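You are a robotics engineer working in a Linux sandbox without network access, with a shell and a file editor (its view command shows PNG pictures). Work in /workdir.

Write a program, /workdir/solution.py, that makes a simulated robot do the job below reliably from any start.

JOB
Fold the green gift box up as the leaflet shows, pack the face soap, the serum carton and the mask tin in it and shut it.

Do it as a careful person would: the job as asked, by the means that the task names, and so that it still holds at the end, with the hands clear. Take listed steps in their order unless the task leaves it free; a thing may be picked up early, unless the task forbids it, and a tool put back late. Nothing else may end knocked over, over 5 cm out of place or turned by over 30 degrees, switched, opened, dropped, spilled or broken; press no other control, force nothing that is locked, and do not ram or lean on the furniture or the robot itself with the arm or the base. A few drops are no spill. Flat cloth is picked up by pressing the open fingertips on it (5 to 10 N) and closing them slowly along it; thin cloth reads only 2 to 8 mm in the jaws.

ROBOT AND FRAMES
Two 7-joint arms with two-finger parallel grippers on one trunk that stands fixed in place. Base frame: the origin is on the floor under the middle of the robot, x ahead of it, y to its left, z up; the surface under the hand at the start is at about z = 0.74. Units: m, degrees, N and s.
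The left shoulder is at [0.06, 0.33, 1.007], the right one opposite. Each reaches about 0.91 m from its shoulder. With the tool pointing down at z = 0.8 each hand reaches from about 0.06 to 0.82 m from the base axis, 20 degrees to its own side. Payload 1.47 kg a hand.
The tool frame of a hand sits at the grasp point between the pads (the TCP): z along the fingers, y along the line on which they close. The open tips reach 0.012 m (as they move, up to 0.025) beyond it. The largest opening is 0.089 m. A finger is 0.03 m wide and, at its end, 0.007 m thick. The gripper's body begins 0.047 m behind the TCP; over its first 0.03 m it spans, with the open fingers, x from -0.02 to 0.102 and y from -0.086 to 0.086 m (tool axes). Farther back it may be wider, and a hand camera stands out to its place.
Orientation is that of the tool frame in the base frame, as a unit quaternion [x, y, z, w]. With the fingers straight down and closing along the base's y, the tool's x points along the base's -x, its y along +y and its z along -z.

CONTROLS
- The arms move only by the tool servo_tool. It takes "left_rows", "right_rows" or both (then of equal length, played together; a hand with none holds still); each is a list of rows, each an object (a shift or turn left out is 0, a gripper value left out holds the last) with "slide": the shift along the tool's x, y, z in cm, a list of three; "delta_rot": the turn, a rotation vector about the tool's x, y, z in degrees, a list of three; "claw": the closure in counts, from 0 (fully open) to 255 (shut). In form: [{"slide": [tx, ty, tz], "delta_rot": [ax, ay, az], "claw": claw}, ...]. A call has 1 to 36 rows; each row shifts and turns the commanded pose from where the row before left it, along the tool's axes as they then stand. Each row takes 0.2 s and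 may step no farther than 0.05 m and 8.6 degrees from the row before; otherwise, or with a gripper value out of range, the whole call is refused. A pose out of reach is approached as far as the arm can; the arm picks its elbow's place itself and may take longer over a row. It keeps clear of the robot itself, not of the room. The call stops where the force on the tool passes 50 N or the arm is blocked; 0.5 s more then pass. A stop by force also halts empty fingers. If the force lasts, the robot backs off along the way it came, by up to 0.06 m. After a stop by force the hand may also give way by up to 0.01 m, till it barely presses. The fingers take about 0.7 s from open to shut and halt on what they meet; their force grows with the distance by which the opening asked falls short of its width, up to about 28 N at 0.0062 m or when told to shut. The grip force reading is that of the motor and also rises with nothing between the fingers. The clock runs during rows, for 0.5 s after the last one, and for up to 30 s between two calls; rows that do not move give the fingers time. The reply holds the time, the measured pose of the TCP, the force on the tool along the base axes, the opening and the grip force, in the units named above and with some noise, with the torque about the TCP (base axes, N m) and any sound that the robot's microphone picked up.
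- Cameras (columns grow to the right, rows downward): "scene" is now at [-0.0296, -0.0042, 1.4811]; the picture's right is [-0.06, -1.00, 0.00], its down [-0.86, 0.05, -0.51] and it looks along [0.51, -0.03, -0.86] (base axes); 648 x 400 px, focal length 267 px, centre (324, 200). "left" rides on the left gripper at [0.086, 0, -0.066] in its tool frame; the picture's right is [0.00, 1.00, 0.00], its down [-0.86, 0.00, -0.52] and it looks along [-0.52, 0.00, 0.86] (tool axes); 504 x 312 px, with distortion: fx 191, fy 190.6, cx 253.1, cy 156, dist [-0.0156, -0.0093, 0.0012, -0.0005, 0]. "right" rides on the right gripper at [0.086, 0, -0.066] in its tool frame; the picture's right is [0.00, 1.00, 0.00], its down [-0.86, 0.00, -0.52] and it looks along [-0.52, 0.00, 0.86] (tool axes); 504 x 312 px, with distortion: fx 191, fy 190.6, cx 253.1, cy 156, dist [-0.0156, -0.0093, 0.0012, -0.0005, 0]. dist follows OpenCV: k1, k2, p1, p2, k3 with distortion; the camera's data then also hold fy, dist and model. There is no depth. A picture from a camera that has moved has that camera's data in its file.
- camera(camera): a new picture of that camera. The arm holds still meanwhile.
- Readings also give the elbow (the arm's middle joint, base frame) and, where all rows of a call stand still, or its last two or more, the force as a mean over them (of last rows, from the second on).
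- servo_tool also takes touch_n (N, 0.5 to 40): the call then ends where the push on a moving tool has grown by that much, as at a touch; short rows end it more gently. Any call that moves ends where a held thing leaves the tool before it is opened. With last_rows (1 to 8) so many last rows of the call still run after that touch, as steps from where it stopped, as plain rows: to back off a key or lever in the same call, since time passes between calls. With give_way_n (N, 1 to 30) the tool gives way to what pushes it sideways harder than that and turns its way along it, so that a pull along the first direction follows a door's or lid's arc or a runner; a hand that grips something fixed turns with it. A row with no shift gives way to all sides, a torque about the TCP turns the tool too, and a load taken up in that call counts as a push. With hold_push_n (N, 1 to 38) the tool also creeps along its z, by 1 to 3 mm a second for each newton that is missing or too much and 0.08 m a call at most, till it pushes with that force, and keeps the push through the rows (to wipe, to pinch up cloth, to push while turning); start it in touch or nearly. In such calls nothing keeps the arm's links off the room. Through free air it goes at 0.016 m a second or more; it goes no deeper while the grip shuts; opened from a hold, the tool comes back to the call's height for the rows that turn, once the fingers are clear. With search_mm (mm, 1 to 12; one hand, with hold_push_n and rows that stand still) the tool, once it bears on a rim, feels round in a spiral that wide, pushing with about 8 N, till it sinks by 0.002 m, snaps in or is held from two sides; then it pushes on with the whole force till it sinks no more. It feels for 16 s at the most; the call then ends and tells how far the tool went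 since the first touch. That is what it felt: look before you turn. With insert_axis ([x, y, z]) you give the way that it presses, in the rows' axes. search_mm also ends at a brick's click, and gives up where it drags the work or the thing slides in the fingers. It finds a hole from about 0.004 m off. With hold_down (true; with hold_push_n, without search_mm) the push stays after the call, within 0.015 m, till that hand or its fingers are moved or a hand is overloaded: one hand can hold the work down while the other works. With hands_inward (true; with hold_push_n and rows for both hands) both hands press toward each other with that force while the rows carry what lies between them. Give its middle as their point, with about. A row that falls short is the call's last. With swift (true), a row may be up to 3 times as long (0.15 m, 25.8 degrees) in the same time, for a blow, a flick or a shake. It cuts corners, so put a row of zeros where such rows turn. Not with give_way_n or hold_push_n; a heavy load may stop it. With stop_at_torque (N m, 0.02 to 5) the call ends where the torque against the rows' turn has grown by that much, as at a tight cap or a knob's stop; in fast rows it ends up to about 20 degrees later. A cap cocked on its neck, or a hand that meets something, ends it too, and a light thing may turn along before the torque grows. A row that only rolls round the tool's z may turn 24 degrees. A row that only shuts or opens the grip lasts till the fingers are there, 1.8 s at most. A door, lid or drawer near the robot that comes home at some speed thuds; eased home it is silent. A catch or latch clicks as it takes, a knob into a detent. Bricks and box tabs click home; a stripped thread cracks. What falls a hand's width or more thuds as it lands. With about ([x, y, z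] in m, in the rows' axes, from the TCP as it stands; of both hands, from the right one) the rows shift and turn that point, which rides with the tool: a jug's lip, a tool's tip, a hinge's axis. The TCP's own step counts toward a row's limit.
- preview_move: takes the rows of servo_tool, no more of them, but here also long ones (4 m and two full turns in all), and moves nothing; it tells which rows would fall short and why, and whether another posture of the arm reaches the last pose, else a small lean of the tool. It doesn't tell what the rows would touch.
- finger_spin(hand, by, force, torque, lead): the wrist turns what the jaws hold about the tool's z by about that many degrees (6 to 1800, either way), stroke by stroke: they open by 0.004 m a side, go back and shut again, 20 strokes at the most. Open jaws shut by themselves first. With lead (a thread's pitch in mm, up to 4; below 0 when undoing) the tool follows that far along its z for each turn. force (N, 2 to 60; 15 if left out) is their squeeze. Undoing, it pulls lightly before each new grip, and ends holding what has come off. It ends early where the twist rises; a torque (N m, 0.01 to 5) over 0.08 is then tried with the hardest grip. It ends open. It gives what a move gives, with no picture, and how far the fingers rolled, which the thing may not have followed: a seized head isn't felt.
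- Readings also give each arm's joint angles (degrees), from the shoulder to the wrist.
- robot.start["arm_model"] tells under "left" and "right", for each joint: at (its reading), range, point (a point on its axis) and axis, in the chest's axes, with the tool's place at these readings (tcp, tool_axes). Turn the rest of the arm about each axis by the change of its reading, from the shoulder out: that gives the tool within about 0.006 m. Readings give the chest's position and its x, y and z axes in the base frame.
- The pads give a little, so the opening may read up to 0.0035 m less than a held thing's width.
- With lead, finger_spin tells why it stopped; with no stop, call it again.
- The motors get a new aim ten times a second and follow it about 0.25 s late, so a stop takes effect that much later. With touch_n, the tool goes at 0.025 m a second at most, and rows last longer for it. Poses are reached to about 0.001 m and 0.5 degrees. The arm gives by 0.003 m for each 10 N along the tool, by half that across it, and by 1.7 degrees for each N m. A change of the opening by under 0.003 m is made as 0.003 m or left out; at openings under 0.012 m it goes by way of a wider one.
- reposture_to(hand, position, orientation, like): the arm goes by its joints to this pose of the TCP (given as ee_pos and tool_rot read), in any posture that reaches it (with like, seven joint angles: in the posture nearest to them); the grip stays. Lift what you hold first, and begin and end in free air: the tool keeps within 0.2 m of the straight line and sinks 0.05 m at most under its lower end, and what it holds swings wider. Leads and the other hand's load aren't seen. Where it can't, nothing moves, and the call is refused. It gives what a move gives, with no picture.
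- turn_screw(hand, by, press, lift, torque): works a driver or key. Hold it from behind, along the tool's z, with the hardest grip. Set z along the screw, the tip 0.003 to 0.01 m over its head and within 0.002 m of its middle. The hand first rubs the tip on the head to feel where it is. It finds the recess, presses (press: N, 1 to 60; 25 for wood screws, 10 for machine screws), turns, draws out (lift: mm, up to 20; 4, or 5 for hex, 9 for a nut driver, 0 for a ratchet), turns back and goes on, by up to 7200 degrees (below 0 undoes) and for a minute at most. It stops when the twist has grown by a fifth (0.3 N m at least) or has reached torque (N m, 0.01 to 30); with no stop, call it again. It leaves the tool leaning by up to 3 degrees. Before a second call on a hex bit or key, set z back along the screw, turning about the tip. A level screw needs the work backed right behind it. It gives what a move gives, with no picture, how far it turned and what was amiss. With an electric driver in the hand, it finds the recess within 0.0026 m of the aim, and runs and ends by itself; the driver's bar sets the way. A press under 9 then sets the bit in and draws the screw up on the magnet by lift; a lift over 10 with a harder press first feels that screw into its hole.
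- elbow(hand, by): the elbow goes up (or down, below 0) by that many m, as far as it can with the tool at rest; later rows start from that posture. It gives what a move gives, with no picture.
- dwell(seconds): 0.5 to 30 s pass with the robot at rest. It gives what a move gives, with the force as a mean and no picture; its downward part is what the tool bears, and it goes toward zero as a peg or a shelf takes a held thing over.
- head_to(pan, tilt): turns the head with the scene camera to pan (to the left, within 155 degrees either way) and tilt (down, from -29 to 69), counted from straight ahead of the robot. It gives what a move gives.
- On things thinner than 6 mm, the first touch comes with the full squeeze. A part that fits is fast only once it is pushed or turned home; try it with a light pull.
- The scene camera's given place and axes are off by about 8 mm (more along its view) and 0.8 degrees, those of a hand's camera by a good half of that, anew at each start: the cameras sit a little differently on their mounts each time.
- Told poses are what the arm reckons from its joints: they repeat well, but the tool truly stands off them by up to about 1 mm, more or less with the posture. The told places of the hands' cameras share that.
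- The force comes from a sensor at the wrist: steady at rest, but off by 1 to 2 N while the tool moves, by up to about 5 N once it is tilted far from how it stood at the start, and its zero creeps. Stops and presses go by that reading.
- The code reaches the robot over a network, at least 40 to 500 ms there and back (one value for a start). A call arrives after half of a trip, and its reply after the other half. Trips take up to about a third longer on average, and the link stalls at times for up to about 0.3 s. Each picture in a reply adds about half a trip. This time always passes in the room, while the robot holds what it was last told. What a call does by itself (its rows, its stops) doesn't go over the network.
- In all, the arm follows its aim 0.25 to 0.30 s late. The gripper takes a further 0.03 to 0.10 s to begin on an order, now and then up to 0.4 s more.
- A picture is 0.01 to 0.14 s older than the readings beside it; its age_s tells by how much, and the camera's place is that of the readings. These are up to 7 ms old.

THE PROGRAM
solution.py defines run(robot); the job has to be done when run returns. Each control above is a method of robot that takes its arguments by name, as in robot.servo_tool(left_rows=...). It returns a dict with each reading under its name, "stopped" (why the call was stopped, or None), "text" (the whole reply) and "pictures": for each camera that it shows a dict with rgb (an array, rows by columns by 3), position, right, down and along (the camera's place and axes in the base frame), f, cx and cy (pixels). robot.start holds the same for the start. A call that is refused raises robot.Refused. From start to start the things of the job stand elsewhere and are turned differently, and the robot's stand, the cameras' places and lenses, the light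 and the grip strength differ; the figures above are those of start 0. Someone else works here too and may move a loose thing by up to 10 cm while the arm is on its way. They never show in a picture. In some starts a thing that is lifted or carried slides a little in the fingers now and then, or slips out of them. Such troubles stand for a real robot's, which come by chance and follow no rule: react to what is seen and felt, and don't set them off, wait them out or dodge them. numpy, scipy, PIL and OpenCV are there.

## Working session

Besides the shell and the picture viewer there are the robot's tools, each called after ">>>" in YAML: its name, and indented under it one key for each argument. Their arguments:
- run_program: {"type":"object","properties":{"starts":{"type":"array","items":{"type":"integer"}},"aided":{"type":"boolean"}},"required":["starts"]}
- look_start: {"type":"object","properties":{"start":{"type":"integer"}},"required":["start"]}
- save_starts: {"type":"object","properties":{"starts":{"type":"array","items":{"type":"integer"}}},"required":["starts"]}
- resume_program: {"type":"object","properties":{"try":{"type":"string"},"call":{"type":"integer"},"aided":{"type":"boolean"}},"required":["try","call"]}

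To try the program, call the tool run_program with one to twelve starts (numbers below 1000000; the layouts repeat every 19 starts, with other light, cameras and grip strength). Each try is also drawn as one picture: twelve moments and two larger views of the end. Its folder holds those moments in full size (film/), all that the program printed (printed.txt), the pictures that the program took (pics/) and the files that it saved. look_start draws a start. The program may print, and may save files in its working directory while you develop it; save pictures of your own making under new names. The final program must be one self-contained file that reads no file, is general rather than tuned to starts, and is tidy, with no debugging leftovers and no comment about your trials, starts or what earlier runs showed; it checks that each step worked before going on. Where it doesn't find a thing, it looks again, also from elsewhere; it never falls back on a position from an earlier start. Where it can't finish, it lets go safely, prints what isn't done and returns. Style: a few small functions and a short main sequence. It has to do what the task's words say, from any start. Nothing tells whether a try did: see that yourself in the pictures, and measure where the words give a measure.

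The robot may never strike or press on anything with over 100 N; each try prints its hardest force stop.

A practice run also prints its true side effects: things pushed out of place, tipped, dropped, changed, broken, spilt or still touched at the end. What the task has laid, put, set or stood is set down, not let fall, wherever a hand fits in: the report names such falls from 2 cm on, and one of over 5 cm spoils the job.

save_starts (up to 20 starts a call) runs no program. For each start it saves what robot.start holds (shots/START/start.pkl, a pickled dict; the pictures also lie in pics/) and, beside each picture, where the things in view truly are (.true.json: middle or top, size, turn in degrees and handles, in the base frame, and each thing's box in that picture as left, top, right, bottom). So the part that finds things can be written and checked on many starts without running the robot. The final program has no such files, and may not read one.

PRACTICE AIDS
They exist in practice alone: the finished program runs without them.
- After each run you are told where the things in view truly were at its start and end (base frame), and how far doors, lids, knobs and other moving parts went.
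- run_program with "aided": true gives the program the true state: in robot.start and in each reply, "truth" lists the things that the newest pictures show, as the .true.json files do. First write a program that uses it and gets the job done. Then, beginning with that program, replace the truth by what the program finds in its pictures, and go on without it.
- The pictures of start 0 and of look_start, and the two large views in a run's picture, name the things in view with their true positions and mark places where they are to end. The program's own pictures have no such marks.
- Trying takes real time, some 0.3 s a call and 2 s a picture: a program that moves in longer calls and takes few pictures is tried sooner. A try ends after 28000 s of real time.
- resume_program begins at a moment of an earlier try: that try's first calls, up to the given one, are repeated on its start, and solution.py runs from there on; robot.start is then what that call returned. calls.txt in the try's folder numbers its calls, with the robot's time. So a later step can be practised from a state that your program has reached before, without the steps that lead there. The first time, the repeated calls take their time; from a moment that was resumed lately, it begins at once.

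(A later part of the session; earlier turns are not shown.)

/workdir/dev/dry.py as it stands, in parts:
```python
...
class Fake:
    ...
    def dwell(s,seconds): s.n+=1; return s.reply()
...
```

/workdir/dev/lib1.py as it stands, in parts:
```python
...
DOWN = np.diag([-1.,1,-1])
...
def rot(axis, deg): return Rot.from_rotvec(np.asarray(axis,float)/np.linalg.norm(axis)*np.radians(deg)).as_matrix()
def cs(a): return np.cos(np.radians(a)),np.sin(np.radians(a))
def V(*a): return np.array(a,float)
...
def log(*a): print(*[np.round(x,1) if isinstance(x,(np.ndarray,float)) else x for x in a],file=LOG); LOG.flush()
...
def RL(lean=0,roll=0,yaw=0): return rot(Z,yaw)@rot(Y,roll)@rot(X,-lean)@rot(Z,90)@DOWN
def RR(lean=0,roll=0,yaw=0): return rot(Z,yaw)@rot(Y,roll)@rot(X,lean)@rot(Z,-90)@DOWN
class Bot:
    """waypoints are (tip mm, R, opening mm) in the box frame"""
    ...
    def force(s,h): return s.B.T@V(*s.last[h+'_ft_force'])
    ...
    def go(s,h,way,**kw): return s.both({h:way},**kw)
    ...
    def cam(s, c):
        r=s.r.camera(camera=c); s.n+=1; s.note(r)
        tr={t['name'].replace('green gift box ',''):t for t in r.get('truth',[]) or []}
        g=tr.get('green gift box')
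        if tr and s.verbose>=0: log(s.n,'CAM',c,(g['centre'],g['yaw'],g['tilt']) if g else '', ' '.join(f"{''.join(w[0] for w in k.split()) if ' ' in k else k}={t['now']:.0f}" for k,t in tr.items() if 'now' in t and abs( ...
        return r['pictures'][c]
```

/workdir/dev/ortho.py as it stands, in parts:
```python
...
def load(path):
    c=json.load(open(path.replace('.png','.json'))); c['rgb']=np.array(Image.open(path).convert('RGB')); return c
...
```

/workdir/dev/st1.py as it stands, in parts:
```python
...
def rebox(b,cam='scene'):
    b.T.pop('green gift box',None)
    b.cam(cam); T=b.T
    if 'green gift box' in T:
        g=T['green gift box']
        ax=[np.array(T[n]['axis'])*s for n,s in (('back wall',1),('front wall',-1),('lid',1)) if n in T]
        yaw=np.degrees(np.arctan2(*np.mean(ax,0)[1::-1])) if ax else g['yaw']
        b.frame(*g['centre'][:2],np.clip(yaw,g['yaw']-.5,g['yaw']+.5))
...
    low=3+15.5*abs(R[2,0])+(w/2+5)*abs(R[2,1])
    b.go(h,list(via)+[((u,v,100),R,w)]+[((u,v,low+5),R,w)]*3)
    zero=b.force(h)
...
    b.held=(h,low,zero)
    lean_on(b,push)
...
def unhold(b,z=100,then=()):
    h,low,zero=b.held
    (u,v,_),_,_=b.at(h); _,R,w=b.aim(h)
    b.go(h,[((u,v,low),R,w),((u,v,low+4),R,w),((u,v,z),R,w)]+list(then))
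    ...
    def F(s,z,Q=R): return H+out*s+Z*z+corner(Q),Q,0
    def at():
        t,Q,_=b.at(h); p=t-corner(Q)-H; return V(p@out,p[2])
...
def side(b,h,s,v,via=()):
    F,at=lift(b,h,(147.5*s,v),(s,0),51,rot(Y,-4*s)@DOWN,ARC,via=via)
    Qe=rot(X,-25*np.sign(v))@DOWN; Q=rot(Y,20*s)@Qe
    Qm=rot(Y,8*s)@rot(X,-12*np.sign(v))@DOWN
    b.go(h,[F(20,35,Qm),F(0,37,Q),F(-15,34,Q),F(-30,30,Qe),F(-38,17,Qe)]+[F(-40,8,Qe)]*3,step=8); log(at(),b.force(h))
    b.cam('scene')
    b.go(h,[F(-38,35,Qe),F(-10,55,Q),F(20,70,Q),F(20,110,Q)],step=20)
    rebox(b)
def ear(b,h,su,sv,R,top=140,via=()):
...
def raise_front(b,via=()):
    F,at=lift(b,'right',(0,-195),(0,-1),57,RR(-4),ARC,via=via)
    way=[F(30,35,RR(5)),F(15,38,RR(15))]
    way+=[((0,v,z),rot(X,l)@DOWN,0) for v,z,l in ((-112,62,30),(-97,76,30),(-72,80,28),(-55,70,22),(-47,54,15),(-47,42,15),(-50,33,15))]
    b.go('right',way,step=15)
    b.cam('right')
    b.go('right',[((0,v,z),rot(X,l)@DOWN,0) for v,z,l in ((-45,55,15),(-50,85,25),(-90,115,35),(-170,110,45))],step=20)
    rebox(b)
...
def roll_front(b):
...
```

```bash
cd /workdir/dev; cat st1.py; cat e15.py; cat e16.py; cat e17.py; cat mk.sh show.sh last.sh
```

```text
DRY=globals().get('DRY',False)
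def give(R,F): return R@(V(0.68,0.68,0.3)*(R.T@V(*F)))
def rebox(b,cam='scene'):
    b.T.pop('green gift box',None)
    b.cam(cam); T=b.T
    if 'green gift box' in T:
        g=T['green gift box']
        ax=[np.array(T[n]['axis'])*s for n,s in (('back wall',1),('front wall',-1),('lid',1)) if n in T]
        yaw=np.degrees(np.arctan2(*np.mean(ax,0)[1::-1])) if ax else g['yaw']
        b.frame(*g['centre'][:2],np.clip(yaw,g['yaw']-.5,g['yaw']+.5))
def hold(b,h,u,v,R,w=0,push=(0,0,-30),via=()):
    low=3+15.5*abs(R[2,0])+(w/2+5)*abs(R[2,1])
    b.go(h,list(via)+[((u,v,100),R,w)]+[((u,v,low+5),R,w)]*3)
    zero=b.force(h)
    b.go(h,[(V(u,v,low)+give(R,(0,0,push[2]*0.8*(not DRY))),R,w)]*3,step=6)
    b.held=(h,low,zero)
    lean_on(b,push)
def lean_on(b,push):
    h,low,zero=b.held
    for _ in range(3):
        miss=V(*push)+b.force(h)-zero
        if DRY or np.abs(miss).max()<2.5: break
        b.nudge(h,give(b.aim(h)[1],miss))
def unhold(b,z=100,then=()):
    h,low,zero=b.held
    (u,v,_),_,_=b.at(h); _,R,w=b.aim(h)
    b.go(h,[((u,v,low),R,w),((u,v,low+4),R,w),((u,v,z),R,w)]+list(then))
def lift(b,h,edge,out,L,R,path,push=18,via=()):
    """edge: (u,v) of the flap's free edge, out: unit (u,v) pointing away from the hinge"""
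    out=V(*out,0); H=V(*edge,0)-out*L
    def corner(Q): return Q[:,0]*np.sign(Q[:,0]@out)*15.5+Z*5*abs(Q[2,1])
    def F(s,z,Q=R): return H+out*s+Z*z+corner(Q),Q,0
    def at():
        t,Q,_=b.at(h); p=t-corner(Q)-H; return V(p@out,p[2])
    b.go(h,list(via)+[F(L+8,80)]+[F(L+8,5)]*3)
    zero=b.force(h); z=0.0
    for _ in range(4):
        z-=1.5; b.go(h,[F(L+8,z)]*3)
        up=(b.force(h)-zero)[2]
        if DRY or up>1: break
    z+=(up-2.5)*0.3
    c=push*0.7
    b.go(h,[F(L+8,z)]+[F(L-c,z)]*3,step=4)
    for _ in range(3):
        miss=push-(b.force(h)-zero)@out
        if DRY or miss<2: break
        c+=0.8*miss; b.go(h,[F(L-c,z)]*3,step=4)
    d=0 if DRY else at()[0]-L; H=H+out*d; c+=d
    log('  engaged',at(),'d',d,'c',c,'z',z)
    b.go(h,[F(L*cs(a)[0]-c*k,z+L*cs(a)[1]) for a,k in path])
    log('  lifted',at(),b.force(h)-zero)
    return F,at
ARC=[(4,1),(8,1),(13,1),(18,1),(24,0.9),(30,0.7),(36,0.5)]
def side(b,h,s,v,via=()):
    F,at=lift(b,h,(147.5*s,v),(s,0),51,rot(Y,-4*s)@DOWN,ARC,via=via)
    Qe=rot(X,-25*np.sign(v))@DOWN; Q=rot(Y,20*s)@Qe
    Qm=rot(Y,8*s)@rot(X,-12*np.sign(v))@DOWN
    b.go(h,[F(20,35,Qm),F(0,37,Q),F(-15,34,Q),F(-30,30,Qe),F(-38,17,Qe)]+[F(-40,8,Qe)]*3,step=8); log(at(),b.force(h))
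    b.cam('scene')
    b.go(h,[F(-38,35,Qe),F(-10,55,Q),F(20,70,Q),F(20,110,Q)],step=20)
    rebox(b)
def ear(b,h,su,sv,R,top=140,via=()):
    inn=V(-su,0,0); d0=V(0,sv,0); H=V(su*96.5,sv*83.2,0)
    def P(t,r=42,gap=0,z=32):
        c,s=cs(t); n=d0*s-inn*c
        return H+(d0*c+inn*s)*r+n*(1.5+gap+15.5*abs(s)+12*abs(c))+Z*z,R,0
    b.go(h,list(via)+[P(-40,gap=14,z=100),P(-40,gap=14)])
    b.go(h,[P(t) for t in range(-40,top+1,20)],step=20)
    b.cam('scene')
    b.go(h,[P(t) for t in range(top,59,-20)]+[P(60,z=100)],step=25)
    rebox(b)
def raise_front(b,via=()):
    F,at=lift(b,'right',(0,-195),(0,-1),57,RR(-4),ARC,via=via)
    way=[F(30,35,RR(5)),F(15,38,RR(15))]
    way+=[((0,v,z),rot(X,l)@DOWN,0) for v,z,l in ((-112,62,30),(-97,76,30),(-72,80,28),(-55,70,22),(-47,54,15),(-47,42,15),(-50,33,15))]
    b.go('right',way,step=15)
    b.cam('right')
    b.go('right',[((0,v,z),rot(X,l)@DOWN,0) for v,z,l in ((-45,55,15),(-50,85,25),(-90,115,35),(-170,110,45))],step=20)
    rebox(b)
def jaw(A,w,lean,u=0):
    c,s=cs(lean); return V(u,A[0]+w/2*c,A[1]+w/2*s),rot(X,lean)@DOWN,w
def twice(way): return [p for p in way for _ in (0,1)]
def roll_front(b):
    b.go('right',[jaw((-195,50),74,50),jaw((-150,26),74,50)])
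    b.go('right',[jaw((-110,25),74,50),jaw((-87,25),74,50)],step=12)
    b.cam('right')
    b.go('right',twice([jaw((-87.5,z),w,l) for z,w,l in((23,70,50),(18,64,46),(17,56,40))]))
    b.cam('right')
    b.go('right',twice([jaw((-87.5,z),w,l) for z,w,l in((18,46,33),(20,40,27),(23,34,20))]))
    b.cam('right')
    b.go('right',twice([jaw((-88,z),w,l) for z,w,l in((25,29,14),(27,24,8),(28,16,0))])+[((0,-83.2,28),DOWN,0)]*4)
    b.cam('right')
    b.go('right',[((0,-83.2,28),DOWN,30)]*3+[((0,-83.2,100),DOWN,30)])
    rebox(b)
def run(robot):
    b = Bot(robot); rebox(b); b.verbose=0
    hold(b,'left',10,10,RL(35),push=(-8,0,-33),via=[((10,20,200),DOWN,0),((10,20,150),RL(35),0)])
    side(b,'right',-1,-25,via=[((-150,-200,150),DOWN,0)])
    b.go('right',[((-100,-250,150),DOWN,0)])
    unhold(b,then=[((100,200,150),DOWN,0)])
    rebox(b)
    hold(b,'right',-15,-10,RR(35),push=(8,0,-33),via=[((0,-150,150),RR(20),0)])
    side(b,'left',1,25)
    b.go('left',[((130,130,120),RL(10),0)])
    unhold(b,z=20)
    hold(b,'right',0,-50,RR(35),push=(0,0,-15))
    ear(b,'left',1,1,RL(10))
    ear(b,'left',-1,1,RL(5),via=[((0,160,120),RL(5),0)])
    b.go('left',[((0,200,130),RL(20),0)])
    unhold(b,then=[((0,-150,130),RR(20),0)])
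    hold(b,'left',0,55,RL(35),push=(0,-4,-30))
    ear(b,'right',1,-1,RR(20),via=[((120,-130,120),RR(20),0)])
    ear(b,'right',-1,-1,RR(20),via=[((0,-160,120),RR(20),0)])
    b.verbose=1
    raise_front(b,via=[((0,-200,120),RR(10),0)])
    roll_front(b)
def run(robot):
    b = Bot(robot); rebox(b); b.verbose=1
    raise_front(b,via=[((0,-200,120),RR(10),0)])
    roll_front(b)
def trial(b,h,s,v,plan,via=()):
    F,at=lift(b,h,(147.5*s,v),(s,0),51,rot(Y,-4*s)@DOWN,ARC,via=via)
    Qe=rot(X,-25*np.sign(v))@DOWN; Q=rot(Y,20*s)@Qe; Qm=rot(Y,8*s)@rot(X,-12*np.sign(v))@DOWN
    b.go(h,[F(20,35,Qm),F(0,37,Q)],step=8)
    for cyc,t in plan:
        b.go(h,[F(-15,34,Q),F(-30,30,Qe),F(-40,17,Qe)]+[F(-44,8,Qe),F(-44,8,Qe),F(-30,34,Qe),F(-10,40,Qe),F(-30,30,Qe)]*cyc+[F(-44,8,Qe)]*2,step=12); log(cyc,t,at(),b.force(h))
        if t: b.r.dwell(seconds=t)
        b.cam('scene')
        b.go(h,[F(-38,35,Qe),F(-10,45,Q),F(20,45,Q)],step=20); b.cam('scene')
    b.go(h,[F(20,110,Q)])
def run(robot):
    b = Bot(robot); rebox(b); b.verbose=0
    hold(b,'left',10,10,RL(35),push=(-8,0,-33),via=[((10,20,200),DOWN,0),((10,20,150),RL(35),0)])
    trial(b,'right',-1,-25,[(0,6),(0,12),(2,0)],via=[((-150,-200,150),DOWN,0)])
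    b.go('right',[((-100,-250,150),DOWN,0)])
    unhold(b,then=[((100,200,150),DOWN,0)])
    rebox(b)
    hold(b,'right',-15,-10,RR(35),push=(8,0,-33),via=[((0,-150,150),RR(20),0)])
    trial(b,'left',1,25,[(0,0),(1,0),(1,0),(3,0)])
    robot.dwell(seconds=30); b.cam('scene')
cd /workdir/dev; cat lib1.py st1.py $1.py > ../solution.py; shift; [ -n "$1" ] && python3 dry.py /workdir/solution.py "$@"
D=$(/workdir/dev/last.sh); sed 's/  */ /g; s/\[ /[/g; s/ \]/]/g; s/\. / /g; s/\.\]/]/g' $D/log.txt | cut -c1-${1:-200}; tail -5 $D/printed.txt | cut -c1-300
ls -d /workdir/runs/* | sort | tail -${1:-1}
```

View /workdir/start0/pics/000_scene.png

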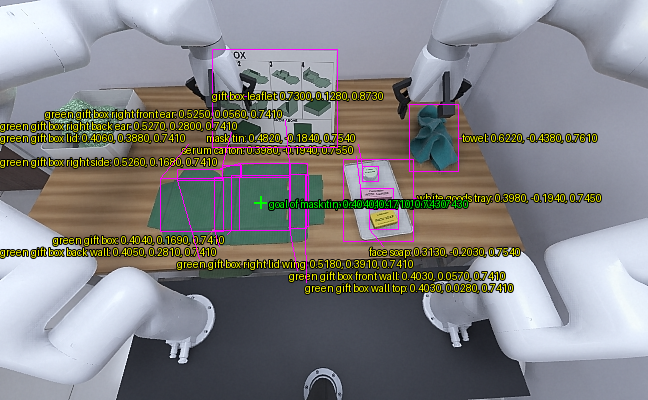

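```bash
cd /workdir; cat dev/dry.py; cat dev/ortho.py; ls runs/024_start0; head -c 2500 shots/0/pics/000_scene.true.json 2>/dev/null || ls shots/0 shots/0/pics
```

```text
"""kinematic dry run: python3 dry.py prog.py starts..."""
import sys, json, pickle, os, numpy as np
sys.path.insert(0,'/workdir/dev')
from model import *
from scipy.spatial.transform import Rotation as Rot
BP=np.load('/workdir/dev/boxposes.npy')
S=np.array([(0,0,1),(0,0,-1)]+[(np.cos(a)*c,np.sin(a)*c,z) for z,c in((-.7,.714),(0,1),(.7,.714)) for a in np.linspace(0,6.283,8,endpoint=False)])
def Rz(a): return Rot.from_euler('z',a,degrees=True).as_matrix()
class Fake:
    Refused=RuntimeError
    def __init__(s,i):
        st=pickle.load(open(f'/workdir/shots/{i}/start.pkl','rb')); s.i=i
        s.p={h:np.array(st[h+'_ee_pos']) for h in AM}; s.R={h:Rot.from_quat(st[h+'_tool_rot']).as_matrix() for h in AM}
        s.q={h:np.array(st[h+'_joint angles']) for h in AM}; s.w={h:.0887 for h in AM}
        s.T={}
        for c in ('scene','left','right'):
            for t in json.load(open(f'/workdir/shots/{i}/pics/000_{c}.true.json'))['things']: s.T[t['name']]=t
        s.obs={}
        lf=LEAF.get(i)
        if lf is not None:
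            s.obs['leaflet']=np.array([(x,y,z) for x in(-.21,.21) for y,z in((-.096,0),(.096,0),(.06,.265))])@Rz(lf[2]).T+[lf[0],lf[1],.74]
        t=s.T.get('white goods tray',{'centre':s.T['serum carton']['centre'],'yaw':s.T['mask tin']['yaw']})
        s.obs['tray']=boxpts((-.08,.08),(-.14,.14),(0,.026))@Rz(t['yaw']).T+[*t['centre'][:2],.74]
        s.obs['pole']=boxpts((-.13,-.07),(-.03,.03),(.7,1.5))
        s.n=0; s.bad={}; s.start=s.reply(); s.start['pictures']=st['pictures']; s.tag=''
    def reply(s,stopped=None):
        r={'time':0,'stopped':stopped,'text':'','truth':list(s.T.values()),'pictures':{c:None for c in('scene','left','right')}}
        for h in AM:
            r.update({h+'_ee_pos':s.p[h].copy(),h+'_tool_rot':Rot.from_matrix(s.R[h]).as_quat(),h+'_ft_force':[0,0,0],h+'_width':s.w[h],h+'_joint angles':s.q[h]})
        return r
    def flag(s,k,v):
        k=(s.n,k); s.bad[k]=min(s.bad.get(k,1e9),v)
    def check(s,moved):
        H={h:hand_world(s.p[h],s.R[h],s.w[h]) for h in AM}
        for h in AM:
            for k,(a,b,r) in arm_caps(h,s.q[h]).items(): H[h][k]=np.vstack([a+S*r,b+S*r])
        def near(A,B,m):
            if np.any(A.min(0)>B.max(0)+m) or np.any(B.min(0)>A.max(0)+m): return 1
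            return dist(A,B)
        for ka,A in H['left'].items():
            for kb,B in H['right'].items():
                d=near(A,B,.015)
                if d<.015: s.flag(f'L{ka.strip("-1")}-R{kb.strip("-1")}',d*1000)
        for h in moved:
            for ka,A in H[h].items():
                if ka=='col': continue
                if not ka.startswith('fing') and A[:,2].min()<.748: s.flag(h[0]+ka+'-table',(A[:,2].min()-.74)*1000)
                for kb,B in s.obs.items():
                    if kb=='tray' and ka.startswith('fing') and s.w[h]>.02: continue
                    d=near(A,B,.02)
                    if d<.02: s.flag(f'{h[0]}{ka.strip("-1")}-{kb}',d*1000)
                if ka in('neck','wrist','cam','body'):
                    for kb in('col','upper'):
                        d=near(A,H[h][kb],.01)
                        if d<.01: s.flag(f'{h[0]}{ka}-own{kb}',d*1000)
    def servo_tool(s,left_rows=None,right_rows=None,touch_n=None,**kw):
        s.n+=1; rows={h:r for h,r in(('left',left_rows),('right',right_rows)) if r}
        for i in range(max(map(len,rows.values()))):
            for h,rr in rows.items():
                r=rr[i]; sl=np.array(r.get('slide',[0,0,0]))/100
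                assert np.linalg.norm(sl)<=.05 and np.linalg.norm(r.get('delta_rot',[0]))<=8.6
                s.p[h]=s.p[h]+s.R[h]@sl; s.R[h]=s.R[h]@Rot.from_rotvec(r.get('delta_rot',[0,0,0]),degrees=True).as_matrix()
                if 'claw' in r: s.w[h]=.0887*(1-r['claw']/255)
                s.q[h],e=ik(h,s.p[h],s.R[h],s.q[h])
                if e>1e-3: s.flag(h[0]+'-reach',-e*1000)
                if touch_n:
                    z=min(v[:,2].min() for v in hand_world(s.p[h],s.R[h],s.w[h]).values())
                    if z<.74: s.p[h][2]+=.74-z; return s.reply('touch')
            s.check(rows)
        return s.reply()
    def camera(s,camera): s.n+=1; return s.reply()
    def dwell(s,seconds): s.n+=1; return s.reply()
    def head_to(s,**k): s.n+=1; return s.reply()
LEAF={int(k):v for k,v in json.load(open('/workdir/dev/leaf.json')).items()}
if __name__=='__main__':
    os.chdir('/workdir/tmp'); src=open(sys.argv[1]).read()
    for i in map(int,sys.argv[2:]):
        g={'DRY':True}; exec(src,g); f=Fake(i); g['run'](f)
        by={}
        for (n,k),v in f.bad.items(): by.setdefault(k,[]).append((n,v))
        print(i,'; '.join(f"{k} {min(v for n,v in l):.0f} @{','.join(str(n) for n,v in l)}" for k,l in by.items()))
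import numpy as np, json, cv2
from PIL import Image
def load(path):
    c=json.load(open(path.replace('.png','.json'))); c['rgb']=np.array(Image.open(path).convert('RGB')); return c
def project(c,P):
    d=np.asarray(P,float)-np.array(c['position'])
    z=d@np.array(c['along']); x=d@np.array(c['right'])/z; y=d@np.array(c['down'])/z
    if 'dist' in c:
        k1,k2,p1,p2,k3=c['dist']; r=x*x+y*y; g=1+k1*r+k2*r*r+k3*r**3
        x,y=x*g+2*p1*x*y+p2*(r+2*x*x), y*g+p1*(r+2*y*y)+2*p2*x*y
        x=np.where((r>4)|(z<0),-99,x)
    return np.stack([c['f']*x+c['cx'],c.get('fy',c['f'])*y+c['cy']],-1)
def ortho(c,cen,yaw,ur,vr,res=0.0005,z=0.743):
    # rows: u decreasing, cols: v decreasing
    u=np.arange(ur[1],ur[0],-res); v=np.arange(vr[1],vr[0],-res)
    U,V=np.meshgrid(u,v,indexing='ij'); a=np.radians(yaw)
    P=np.stack([cen[0]+U*np.cos(a)-V*np.sin(a),cen[1]+U*np.sin(a)+V*np.cos(a),z+0*U],-1)
    px=project(c,P).astype(np.float32)
    return cv2.remap(c['rgb'],px[...,0],px[...,1],cv2.INTER_CUBIC)
calls.txt
film
film.png
log.txt
pics
printed.txt
solution.py
{"time_s": 0.0, "things": [{"name": "green gift box", "centre": [0.404, 0.169, 0.741], "size": [0.193, 0.173, 0.003], "yaw": 0.0, "tilt": 0, "foot_top_z": [0.74, 0.743], "box": [231, 175, 290, 230]}, {"name": "face soap", "centre": [0.313, -0.203, 0.754], "size": [0.075, 0.046, 0.021], "yaw": -78.0, "tilt": 0, "foot_top_z": [0.744, 0.765], "box": [369, 209, 398, 229]}, {"name": "green gift box inside", "top": [0.404, 0.171, 0.743], "size": [0.166, 0.136], "yaw": 0.0}, {"name": "serum carton", "centre": [0.398, -0.194, 0.755], "size": [0.095, 0.032, 0.022], "yaw": -89.0, "tilt": 0, "foot_top_z": [0.744, 0.766], "box": [360, 188, 393, 202]}, {"name": "mask tin", "centre": [0.482, -0.184, 0.754], "size": [0.052, 0.052, 0.021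], "yaw": -84.0, "tilt": 0, "foot_top_z": [0.744, 0.765], "box": [362, 166, 378, 181]}, {"name": "gift box leaflet", "centre": [0.73, 0.128, 0.873], "size": [0.42, 0.193, 0.265], "yaw": -95.0, "tilt": 0, "foot_top_z": [0.74, 1.005], "box": [212, 49, 337, 147]}, {"name": "green gift box right side", "centre": [0.526, 0.168, 0.741], "moves": "turns", "axis": [-0.01, -1.0, 0.0], "pivot": [0.501, 0.168, 0.741], "now": 0.0, "shut_open": [90.0, 0.0], "box": [240, 163, 290, 177]}, {"name": "green gift box right back ear", "centre": [0.527, 0.28, 0.741], "handles": [[0.523, 0.302, 0.741]], "moves": "turns", "axis": [1.0, -0.01, 0.0], "pivot": [0.528, 0.251, 0.741], "now": 0.0, "shut_open": [90.0, 0.0], "box": [222, 165, 241, 177]}, {"name": "green gift box right front ear", "centre": [0.525, 0.056, 0.741], "handles": [[0.521, 0.033, 0.741]], "moves": "turns", "axis": [-1.0, 0.01, 0.0], "pivot": [0.526, 0.085, 0.741], "now": -0.0, "shut_open": [90.0, 0.0], "box": [289, 163, 307, 174]}, {"name": "green gift box back wall", "centre": [0.405, 0.281, 0.741], "moves": "turns", "axis": [1.0, -0.01, 0.0], "pivot": [0.405, 0.256, 0.741], "now": -0.0, "shut_open": [90.0, 0.0], "box": [214, 177, 239, 230]}, {"name": "white goods tray", "centre": [0.398, -0.194, 0.745], "size": [0.16, 0.28, 0.011], "yaw": -84.0, "tilt": 0, "foot_top_z": [0.74, 0.751], "box": [343, 159, 413, 241]}, {"name": "green gift box right lid wing", "centre": [0.518, 0.391, 0.741], "handles": [[0.533, 0.402, 0.741]], "moves": "turns", "axis": [-0.01, -1.0, 0.0], "pivot": [0.498, 0.388, 0.741], "now": 0.0, "shut_open": [90.0, 0.0], "box": [177, 169, 222, 180]}, {"name": "green gift box front wall", "centre": [0.403, 0.057, 0.741], "moves": "turns", "axis": [-1.0, 0.01, 0.0], "pivot": [0.
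```

```bash
cd /workdir/dev
python3 - <<'E'
s=open('st1.py').read()
a=s.index("    b.go(h,[F(20,35,Qm),F(0,37,Q),F(-15,34,Q)")
e=s.index("def ear(")
s=s[:a]+'''    b.go(h,[F(20,35,Qm),F(0,37,Q),F(-15,34,Q)],step=8)
    b.go(h,[F(-30,30,Qe),F(-40,17,Qe),F(-44,8,Qe),F(-44,8,Qe),F(-30,34,Qe),F(-10,40,Qe),F(-30,30,Qe)]+[F(-44,8,Qe)]*2,step=12); log(at(),b.force(h))
    b.r.dwell(seconds=4); b.n+=1
    b.go(h,[F(-38,35,Qe),F(-10,55,Q),F(20,70,Q),F(20,110,Q)],step=20)
    rebox(b)
'''+s[e:]
open('st1.py','w').write(s)
E
sh mk.sh e15
```

```text
(no output)
```

>>> run_program:
  starts: [0]
  aided: true

```text
start 0: the program ran to its end; ended at 169 s after 85 calls; force stops 1, the hardest at 57 N; side effects: none; picture: runs/025_start0/film.png
truly, at the start (base frame, m): green gift box middle [0.404, 0.169, 0.741], turned 0.0 degrees; face soap middle [0.313, -0.203, 0.754], turned -78.0 degrees; green gift box inside top [0.404, 0.171, 0.743], turned 0.0 degrees; serum carton middle [0.398, -0.194, 0.755], turned -89.0 degrees; mask tin middle [0.482, -0.184, 0.754], turned -84.0 degrees; gift box leaflet middle [0.73, 0.128, 0.873], turned -95.0 degrees; green gift box right side middle [0.526, 0.168, 0.741], turned to 0.0 degrees (shut 90.0, open 0.0); green gift box right back ear middle [0.527, 0.28, 0.741], turned to 0.0 degrees (shut 90.0, open 0.0); green gift box right front ear middle [0.525, 0.056, 0.741], turned to -0.0 degrees (shut 90.0, open 0.0); green gift box back wall middle [0.405, 0.281, 0.741], turned to -0.0 degrees (shut 90.0, open 0.0); white goods tray middle [0.398, -0.194, 0.745], turned -84.0 degrees; green gift box right lid wing middle [0.518, 0.391, 0.741], turned to 0.0 degrees (shut 90.0, open 0.0); green gift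 box front wall middle [0.403, 0.057, 0.741], turned to -0.0 degrees (shut 90.0, open 0.0); green gift box lid middle [0.406, 0.388, 0.741], turned to 0.0 degrees (shut 90.0, open 0.0); green gift box wall top middle [0.403, 0.028, 0.741], turned to -0.0 degrees (shut 90.0, open 0.0); towel middle [0.622, -0.438, 0.761], its own corners [[0.533, -0.406, 0.743], [0.656, -0.481, 0.743], [0.767, -0.458, 0.743], [0.54, -0.37, 0.743]], 26% lying open
truly, at the end (base frame, m): green gift box middle [0.411, 0.291, 0.742], turned 7.0 degrees; face soap middle [0.313, -0.203, 0.754], turned -78.0 degrees; green gift box inside top [0.411, 0.293, 0.744], turned 7.0 degrees; serum carton middle [0.398, -0.194, 0.755], turned -89.0 degrees; mask tin middle [0.482, -0.184, 0.754], turned -84.0 degrees; green gift box front wall middle [0.424, 0.179, 0.742], turned to -0.8 degrees (shut 90.0, open 0.0); green gift box wall top middle [0.428, 0.151, 0.742], turned to 0.1 degrees (shut 90.0, open 0.0); green gift box inner wall middle [0.431, 0.126, 0.755], turned to 32.5 degrees (shut 90.0, open 0.0); green gift box left front ear middle [0.328, 0.168, 0.768], turned to 4.1 degrees (shut 90.0, open 0.0); green gift box right front ear middle [0.516, 0.191, 0.768], turned to 14.1 degrees (shut 90.0, open 0.0); green gift box left side middle [0.313, 0.279, 0.768], turned to 84.5 degrees (shut 90.0, open 0.0); green gift box right side middle [0.51, 0.303, 0.768], turned to 83.1 degrees (shut 90.0, open 0.0); green gift box back wall middle [0.397, 0.402, 0.742], turned to -0.6 degrees (shut 90.0, open 0.0); green gift box left back ear middle [0.301, 0.39, 0.768], turned to 3.9 degrees (shut 90.0, open 0.0); green gift box right back ear middle [0.494, 0.413, 0.768], turned to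 4.1 degrees (shut 90.0, open 0.0); gift box leaflet middle [0.73, 0.128, 0.873], turned -95.0 degrees
truly, parts that move: green gift box right side turns from 90 (shut) to 0 (open) degrees: 0 at the start, 0 to 158.9 on the way, 83.1 at the end; green gift box right back ear turns from 90 (shut) to 0 (open) degrees: 0 at the start, -69.1 to 31.3 on the way, 4.1 at the end; green gift box right front ear turns from 90 (shut) to 0 (open) degrees: -0 at the start, -72 to 49.9 on the way, 14.1 at the end; green gift box back wall turns from 90 (shut) to 0 (open) degrees: -0 at the start, -14.7 to 1.5 on the way, -0.6 at the end; green gift box right lid wing turns from 90 (shut) to 0 (open) degrees: 0 at the start, 0 to 0.4 on the way, 0.4 at the end; green gift box front wall turns from 90 (shut) to 0 (open) degrees: -0 at the start, -5.7 to 3.5 on the way, -0.8 at the end; green gift box lid turns from 90 (shut) to 0 (open) degrees: 0 at the start, -0.2 to 11.4 on the way, 0.5 at the end; green gift box wall top turns from 90 (shut) to 0 (open) degrees: -0 at the start, -2.3 to 15.2 on the way, 0.1 at the end
```

```bash
cd /workdir/dev; sh show.sh
```

```text
1 CAM scene ([0.404, 0.169, 0.741], 0.0, 0) 
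 engaged [51 -0.4] d -0.7 c 11.9 z -1.5
 lifted [43.7 26.2] [-11.3 -1.7 1.2]
[-36.9 16.6] [-11.1 -7.3 14.3]
15 CAM scene ([0.405, 0.17, 0.741], 0.0, 0) ls=92 lfe=-36 lbe=-40
18 CAM scene ([0.404, 0.17, 0.741], -1.0, 0) lfe=-36
 engaged [51 2.2] d -1.5 c 11.1 z -2.6
 lifted [41.2 30.2] [9.9 1.2 1.6]
[-35.9 21.3] [6.9 -0.2 21.4]
33 CAM scene ([0.404, 0.171, 0.741], 0.0, 0) ls=92 rs=92 lfe=-36 rbe=-37 rfe=-39 lbe=-40
42 CAM scene ([0.389, 0.146, 0.746], 4.0, 3) rbe=31 fw=4 rs=116 bw=-15 rfe=-38 ls=92 lfe=-36 lid=11
44 CAM scene ([0.377, 0.151, 0.741], 11.0, 0) fw=1 rs=92 rbe=4 rfe=-38 ls=92 lfe=-36
47 CAM scene ([0.412, 0.121, 0.744], 6.0, 2) ls=110 fw=2 rs=92 bw=-9 lfe=-36 rfe=-38 lid=7 rbe=4
49 CAM scene ([0.415, 0.127, 0.741], 3.0, 0) ls=92 fw=1 lbe=5 rs=92 lfe=-36 rfe=-38 rbe=4
58 CAM scene ([0.408, 0.146, 0.743], 3.0, 1) rfe=50 bw=2 fw=-6 wt=4 rbe=4 rs=97 iw=1 lbe=4 ls=92 lfe=-36
60 CAM scene ([0.402, 0.143, 0.741], 0.0, 0) rfe=14 rbe=4 rs=92 lbe=4 ls=92 wt=1 iw=1
63 CAM scene ([0.429, 0.173, 0.743], 6.0, 1) lfe=27 bw=1 ls=102 fw=-5 rs=92 wt=4 lbe=4 iw=1 rbe=4 rfe=14
65 CAM scene ([0.429, 0.17, 0.741], 7.0, 0) ls=93 lfe=4 rs=92 lbe=4 rbe=4 wt=1 iw=1 rfe=14
66 R [-0.9 -218.9 6.2] e [-0.9 -0.5 0.1] F [-0.2 0.4 0] w 0.0 
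67 R [-1.2 -218.7 1] e [-1.1 -0.3 1.4] F [-0.4 0.2 1.8] w 0.0 
68 R [-0.3 -209.3 1.1] e [-0.1 -11.1 1.7] F [-4 -14.9 7.1] w 0.0 
69 R [-0.1 -209.1 1.1] e [0.1 -13 1.7] F [-5.3 -17.7 7.9] w 0.0 
 engaged [57 -0.3] d -1.3 c 13.4 z -1.7
70 R [-0.3 -197.9 32.7] e [-0.2 -6.2 -0.2] F [-1.2 -9 2.4] w 0.0 
 lifted [45.8 31.4] [-1 -9.4 2.4]
71 R [8.6 -128.8 61.6] e [8.3 -83.7 26.7] F [0.8 -0.1 -0.8] w 0.0 
 71 stopped in row 19 (left hand): the force on the tool passed its limit at 57 N (the readings are from after the stop); the commanded pose is now the measured one
72 CAM right ([0.419, 0.202, 0.742], 6.0, 0) iw=43 wt=2 ls=84 rs=83 rfe=14 lbe=4 lfe=4 rbe=4
73 R [-0.8 -170.7 110.4] e [-0.8 -0.8 0.3] F [0.2 0.3 -1.4] w 0.0 
74 CAM scene ([0.419, 0.202, 0.742], 6.0, 0) ls=84 rs=83 iw=43 lbe=4 rbe=4 wt=2 lfe=4 rfe=14
75 R [-0.6 -126.8 55.5] e [-0.6 -0.6 1] F [0.3 -0.3 -0.2] w 74.5 
76 R [-0.9 -64 55] e [-0.9 -0.7 1.5] F [0.5 -0.2 -0.3] w 74.5 
77 CAM right ([0.408, 0.3, 0.742], 6.0, 0) iw=26 wt=-1 lfe=4 rfe=14 ls=84 rs=83 lbe=4 rbe=4
78 R [-0.5 -66.9 37] e [-0.4 -1.1 1.8] F [0.2 -0 -0.5] w 55.9 
79 CAM right ([0.407, 0.301, 0.743], 6.0, 0) fw=-2 iw=20 wt=-2 lfe=4 rfe=14 ls=84 rs=83 bw=-1 lbe=4 rbe=4
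80 R [-1 -72 30.7] e [-0.8 -0.7 1.8] F [-0.1 0.3 -0.2] w 34.0 
81 CAM right ([0.41, 0.292, 0.742], 7.0, 0) iw=27 fw=-1 wt=-1 lfe=4 rfe=14 ls=84 rs=83 bw=-1 lbe=4 rbe=4
82 R [-0.4 -84 29.4] e [-0.5 -1.2 1.4] F [0.1 -1.8 1] w 0.0 
83 CAM right ([0.411, 0.291, 0.742], 7.0, 0) iw=32 fw=-1 lfe=4 rfe=14 ls=84 rs=83 bw=-1 lbe=4 rbe=4
84 R [-0.1 -90.6 96.5] e [-0 -7.3 -3.3] F [-0.1 -10.2 -4.4] w 28.1 
85 CAM scene ([0.411, 0.291, 0.742], 7.0, 0) fw=-1 iw=32 lfe=4 rfe=14 ls=84 rs=83 bw=-1 lbe=4 rbe=4
```

```bash
cd /workdir/dev; python3 - <<'E'
s=open('st1.py').read()
a=s.index("def ear(")
e=s.index("def raise_front(")
s=s[:a]+'''def ear(b,h,su,sv,top=130,via=(),roll=8):
    inn=V(-su,0,0); d0=V(0,sv,0); H=V(su*96.5,sv*83.2,0)
    def P(t,gap=0,z=14):
        c,s=cs(t); n=d0*s-inn*c
        r=np.interp(t,[0,60,100],[48,36,40])
        R=rot(X,-sv*np.interp(t,[0,70],[0,25]))@rot(Y,roll*su*np.interp(t,[50,100],[1,0]))@DOWN
        return H+(d0*c+inn*s)*r+n*(1.5+gap+15.5*abs(c)+5*abs(s))+Z*z,R,0
    b.go(h,list(via)+[P(-40,gap=24,z=100),P(-40,gap=24)])
    b.go(h,[P(t) for t in range(-30,top+1,20)],step=20); log('ear',b.force(h))
    b.cam('scene')
    b.go(h,[P(t) for t in range(top,49,-20)]+[P(50,z=100)],step=25)
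    rebox(b)
'''+s[e:]
open('st1.py','w').write(s)
E
cat > e18.py <<'E'
def run(robot):
    b = Bot(robot); rebox(b); b.verbose=0
    hold(b,'left',10,10,RL(35),push=(-8,0,-33),via=[((10,20,200),DOWN,0),((10,20,150),RL(35),0)])
    side(b,'right',-1,-25,via=[((-150,-200,150),DOWN,0)])
    b.go('right',[((-100,-250,150),DOWN,0)])
    unhold(b,then=[((100,200,150),DOWN,0)])
    rebox(b)
    hold(b,'right',-15,-10,RR(35),push=(8,0,-33),via=[((0,-150,150),RR(20),0)])
    side(b,'left',1,25)
    b.go('left',[((130,130,120),DOWN,0)])
    unhold(b,z=20)
    hold(b,'right',0,-50,RR(35),push=(0,0,-15))
    ear(b,'left',1,1)
    ear(b,'left',-1,1,via=[((0,160,120),DOWN,0)])
    b.go('left',[((0,200,130),RL(20),0)])
    unhold(b,then=[((0,-150,130),RR(20),0)])
    hold(b,'left',0,55,RL(35),push=(0,-4,-30))
    ear(b,'right',1,-1,via=[((120,-130,120),DOWN,0)])
    ear(b,'right',-1,-1,via=[((0,-160,120),DOWN,0)])
    b.verbose=1
    raise_front(b,via=[((0,-200,120),RR(10),0)])
    roll_front(b)
E
sh mk.sh e18 0 11 17 8
```

```text
0 Lcam-Rcam 15 @25; l-reach -40 @36,37
11 Lcam-Rcam 15 @25; l-reach -229 @36; lcam-owncol 0 @36,37; lbody-ownupper 0 @36; lneck-ownupper 0 @36; r-reach -3 @45
17 lfing-leaflet 5 @18,19,20; Lcam-Rcam 15 @25; rback-leaflet 14 @45
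8 Lcam-Rcam 15 @25; l-reach -111 @36,37; lcam-owncol 0 @36,37; r-reach -11 @45
```

```bash
cd /workdir/dev; cat model.py | head -70; python3 - <<'E'
import numpy as np
BP=np.load('boxposes.npy')
for i,(x,y,a) in enumerate(BP):
    R=np.array([[np.cos(a),np.sin(a)],[-np.sin(a),np.cos(a)]])
    print(i,np.round([x,y,np.degrees(a)],2),'L',(R@(np.array([.06,.33])-[x,y])*1000).round(),'R',(R@(np.array([.06,-.33])-[x,y])*1000).round())
E
```

```text
import numpy as np, itertools
from kin import fk, ik, AM
def tiplen(w): return np.interp(w,[0,0.0071,0.0196,0.0444,0.067,0.0887],[0.0245,0.025,0.0254,0.0236,0.0193,0.0123])
def boxpts(x,y,z): return np.array(list(itertools.product(x,y,z)),float)
def hand_parts(w):
    """convex parts (point sets, mm, tool frame)"""
    t=tiplen(w)*1000; h=w*500; P={}
    for s in (-1,1):
        P['fing%d'%s]=np.vstack([boxpts((-15.5,15.5),(s*h,s*(h+5)),(t,t-42)),boxpts((-14,14),(s*h,s*(h+28)),(t-50,))])
        ky=np.interp(w,[0,0.0444,0.0887],[56,72,86]); kz=np.interp(w,[0,0.0444,0.0887],[-45,-58,-78])
        P['link%d'%s]=np.vstack([boxpts((-17,17),(s*h,s*(h+24)),(t-48,t-62)),boxpts((-8,8),(s*ky,),(kz+6,kz-8)),boxpts((-17,17),(s*15,),(-65,))])
    P['body']=np.vstack([boxpts((-26,26),(-52,52),(-58,)),boxpts((-38,38),(-42,42),(-150,))])
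    P['cam']=boxpts((68,104),(-16,16),(-55,-95))
    P['stalk']=np.vstack([boxpts((35,),(-6,6),(-115,-130)),boxpts((80,),(-6,6),(-70,-85))])
    P['back']=boxpts((-30,-62),(-17,17),(-88,-135))
    a=np.linspace(0,6.283,10,endpoint=False)
    P['neck']=np.array([(45*np.cos(i),45*np.sin(i),z) for i in a for z in(-150,-275)])
    return P
def arm_caps(h,q):
    p,R,P,A=fk(h,q)
    top=P[6]-R[:,2]*0.097
    mid=P[3]+(P[4]-P[3])*0.3
    return {'wrist':(P[5],top,0.048),'fore':(P[3],P[5],0.052),'elbow':(P[3]-A[3]*0.04,P[3]+A[3]*0.04,0.06),'upper':(P[1],P[2],0.065),'col':(P[0]-[0,0,0.27],P[0],0.07)}
def dist(A,B):
    """distance of two convex point sets (Gilbert)"""
    d=A.mean(0)-B.mean(0); lo=0
    for _ in range(60):
        s=A[np.argmin(A@d)]-B[np.argmax(B@d)]; n=np.linalg.norm(d)
        if n<1e-5: return 0.
        lo=max(lo,s@d/n)
        if n-lo<5e-4: break
        e=s-d; t=np.clip(-d@e/(e@e+1e-18),0,1); d=d+t*e
    return lo
def hand_world(p,R,w): return {k:v@R.T/1000+p for k,v in hand_parts(w).items()}
if __name__=='__main__':
    from ortho import *; from scipy.spatial.transform import Rotation as Rot
    import glob
    fs=sorted(glob.glob('/workdir/runs/004_start0/pics/*left.png'))[1:]
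    qs=[([124,-20,-78,117,-21,69,-125],0,0),([106,-7,-65,117,-7,65,-46],0,-90),([106,-7,-65,117,-7,65,-46],.0449,-90),([106,-7,-65,117,-7,65,-46],.0887,-90),([96,-5,-56,118,-4,65,42],0,-180),([96,-5,-56,118,-4,65,42],0,-180)]
    out=[]
    for f,(q,w,yaw) in zip(fs,qs):
        c=load(f); im=cv2.resize(c['rgb'],None,fx=2,fy=2,interpolation=cv2.INTER_CUBIC)
        R=Rot.from_euler('z',yaw,degrees=True).as_matrix()@np.diag([-1,1,-1.])
        for k,v in hand_world(np.array([.42,-.05,.98]),R,w).items():
            px=project(c,v); px=px[px[:,0]>-1000]
            if len(px)>2: cv2.polylines(im,[cv2.convexHull((px*2+.5).astype(np.int32))],True,(255,0,0),1)
        for k,(a,b,r) in arm_caps('right',q).items():
            g=np.random.randn(300,3); g*=r/np.linalg.norm(g,axis=1)[:,None]
            px=project(c,np.vstack([a+g,b+g])); px=px[np.abs(px[:,0])<1500]
            if len(px)>2: cv2.polylines(im,[cv2.convexHull((px*2+.5).astype(np.int32))],True,(0,0,255),1)
        out.append(np.rot90(im,-1)[:620,:480])
    Image.fromarray(np.hstack([out[i] for i in (0,1,3,5)])).save('/workdir/tmp/a.png')
0 [ 0.4   0.17 -0.47] L [-345.  158.] R [-340. -502.]
1 [ 0.46  0.26 13.24] L [-375.  162.] R [-526. -480.]
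2 [0.57 0.21 6.42] L [-489.  173.] R [-563. -482.]
3 [ 0.44  0.15 -8.76] L [-402.  122.] R [-302. -530.]
4 [ 0.49  0.23 19.22] L [-375.  240.] R [-592. -383.]
5 [0.39 0.26 0.3 ] L [-328.   73.] R [-331. -587.]
6 [0.4  0.09 7.78] L [-305.  286.] R [-395. -368.]
7 [0.51 0.11 0.11] L [-452.  218.] R [-453. -442.]
8 [0.4  0.21 7.78] L [-324.  165.] R [-414. -489.]
9 [0.51 0.13 3.59] L [-434.  230.] R [-475. -429.]
10 [ 0.45  0.15 33.26] L [-229.  362.] R [-591. -190.]
11 [0.4  0.2  8.58] L [-313.  174.] R [-412. -479.]
12 [  0.4    0.25 -14.31] L [-346.   -9.] R [-183. -648.]
13 [ 0.4   0.26 19.67] L [-295.  182.] R [-517. -439.]
14 [ 0.45  0.28 15.46] L [-362.  153.] R [-538. -483.]
15 [  0.46   0.16 -19.22] L [-434.   25.] R [-216. -599.]
16 [0.45 0.11 0.42] L [-385.  222.] R [-390. -438.]
17 [ 0.41  0.26 -9.06] L [-359.   11.] R [-255. -641.]
18 [  0.47   0.28 -14.01] L [-408.  -47.] R [-248. -687.]
```

```bash
cd /workdir/dev; python3 - <<'E'
s=open('st1.py').read()
a=s.index("def ear(")
e=s.index("def raise_front(")
s=s[:a]+'''def ear(b,h,su,sv,via=()):
    def P(a,d,z,roll=0): return (su*(96.5-a),sv*(83.2+d),z),rot(Y,-roll*su)@rot(X,-25*sv)@DOWN,0
    b.go(h,list(via)+[P(-68,45,100,16),P(-68,45,14,16)])
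    b.go(h,[P(-20,48,14,6),P(0,45,14),P(25,32,14),P(42,5,14),P(46,-20,14)],step=15); log('ear',b.force(h))
    b.cam('scene')
    b.go(h,[P(42,20,14),P(42,35,90)],step=25)
    rebox(b)
'''+s[e:]
open('st1.py','w').write(s)
E
sed -i "s/via=\[((0,160,120),DOWN,0)\]/via=[]/; s/via=\[((0,-160,120),DOWN,0)\]/via=[]/; s/via=\[((120,-130,120),DOWN,0)\]/via=[]/" e18.py
time sh mk.sh e18 $(seq 0 18)
```

```text
0 Lcam-Rcam 15 @25
1 l-reach -22 @14; Lcam-Rcam 15 @25
2 Lcam-Rcam 15 @25
3 Lcam-Rcam 15 @25
4 l-reach -7 @14; Lcam-Rcam 15 @25
5 Lcam-Rcam 15 @25
6 rfore-pole 0 @4,5,6,7,8,9,11,16,50,51,53,55,70,72; relbow-pole 0 @4,6,7,8,9,11,16,50,51,53,55,56,57,58,59,61,70,72; r-reach -249 @4,5,6,7,8,16,17,28,29,30,42,45,55,56,57,58,59; rupper-pole 0 @16,42,45,50,51,53,55,56,57,58,59,61,68,70,72; Lcam-Rcam 15 @25
7 Lcam-Rcam 15 @25
8 Lcam-Rcam 15 @25; lcam-owncol 5 @36; rfing-leaflet 18 @45
9 Lcam-Rcam 15 @25
10 relbow-pole 0 @4,5,6,7,8; rfore-pole 4 @4,5,6,7,8; rupper-pole 7 @6,7; r-reach -212 @16,17,28,29,30,42,45,55,56,57,58,59; Lcam-Rcam 15 @25; l-reach -18 @31,36
11 Lcam-Rcam 15 @25; lcam-owncol 0 @36,37
12 Lcol-Rcam 5 @4,5,6; Lcam-Rcam 15 @25
13 Lcam-Rcam 15 @25; lcam-owncol 0 @36,37; lcam-ownupper 10 @36
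14 Lcam-Rcam 15 @25
15 l-reach -11 @2; Lfore-Rneck 0 @4,7; Lfore-Rwrist 0 @4; Lcam-Rcam 15 @25
16 l-reach -9 @14; Lcam-Rcam 15 @25
17 lfing-leaflet 5 @18,19,20; Lcam-Rcam 15 @25; rfing-leaflet 15 @45
18 l-reach -79 @2,3,14,41,43,44; Lupper-Rcam 0 @4,13,14,16,50; Lfore-Rbody 0 @4,11,13,14,16,50,53,55,72; Lelbow-Rbody 0 @4,13,14,16,42,50,53,55; Lelbow-Rcam 0 @4,13,14,16,50,53,55,61; Lupper-Rstalk 0 @4,13,14,16,50; Lfore-Rlink 8 @4,14; Lfore-Rcam 0 @4,14,16,55; Lfore-Rstalk 0 @4,13,14,16,50; Lelbow-Rfing 0 @4,14; Lelbow-Rlink 0 @4,13,14,16; Lelbow-Rstalk 0 @4,13,14,16,50,53,55; Lelbow-Rneck 0 @4,8,9,11,13,14,16,17,18,22,50,51,53,55; Lupper-Rbody 0 @4,13,14,16,50; Lfore-Rneck 0 @4,5,6,7,8,9,11,13,14,16,18,19,20,21,22,50,51,53,55,59,61,70,72; Lupper-Rneck 0 @4,8,9,11,13,14,50,51,53,55; Lfore-Rback 0 @4,11,13; Lelbow-Rback 0 @4,13,50; Lelbow-Rwrist 0 @4,7,8,9,11,13,14,16,17,18,19,20,22,23,25,27,28,29,30,31,32,34,36,37,39,50,51,53,55,57,58,59,61,68,70,72; Lfore-Rwrist 0 @4,5,6,7,8,9,11,13,16,17,18,19,20,21,22,23,29,50,51,53,59,61,70,72; Lelbow-Rfore 0 @4,5,6,7,8,9,11,13,16,17,18,19,20,21,22,23,25,27,28,29,30,31,32,34,36,37,39,50,51,53,57,58,59,61,68,70,72; Lupper-Rwrist 0 @4,8,9,11,13,16,17,18,22,29,42,50,51,53,55; Lupper-Rfore 0 @4,5,6,7,8,9,11,13,16,17,18,22,23,25,27,28,29,30,36,37,41,42,50,51,53,55,57,58,68,70,72; Lfore-Rfore 0 @4,5,6,7,8,9,11,13,16,17,18,19,20,21,22,23,25,27,28,29,51,59,61,70,72; Lupper-Rlink 0 @14,16; Lupper-Rfing 14 @14; Lcam-Rcam 15 @25
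real	1m10.660s
user	1m10.587s
sys	0m0.108s
```

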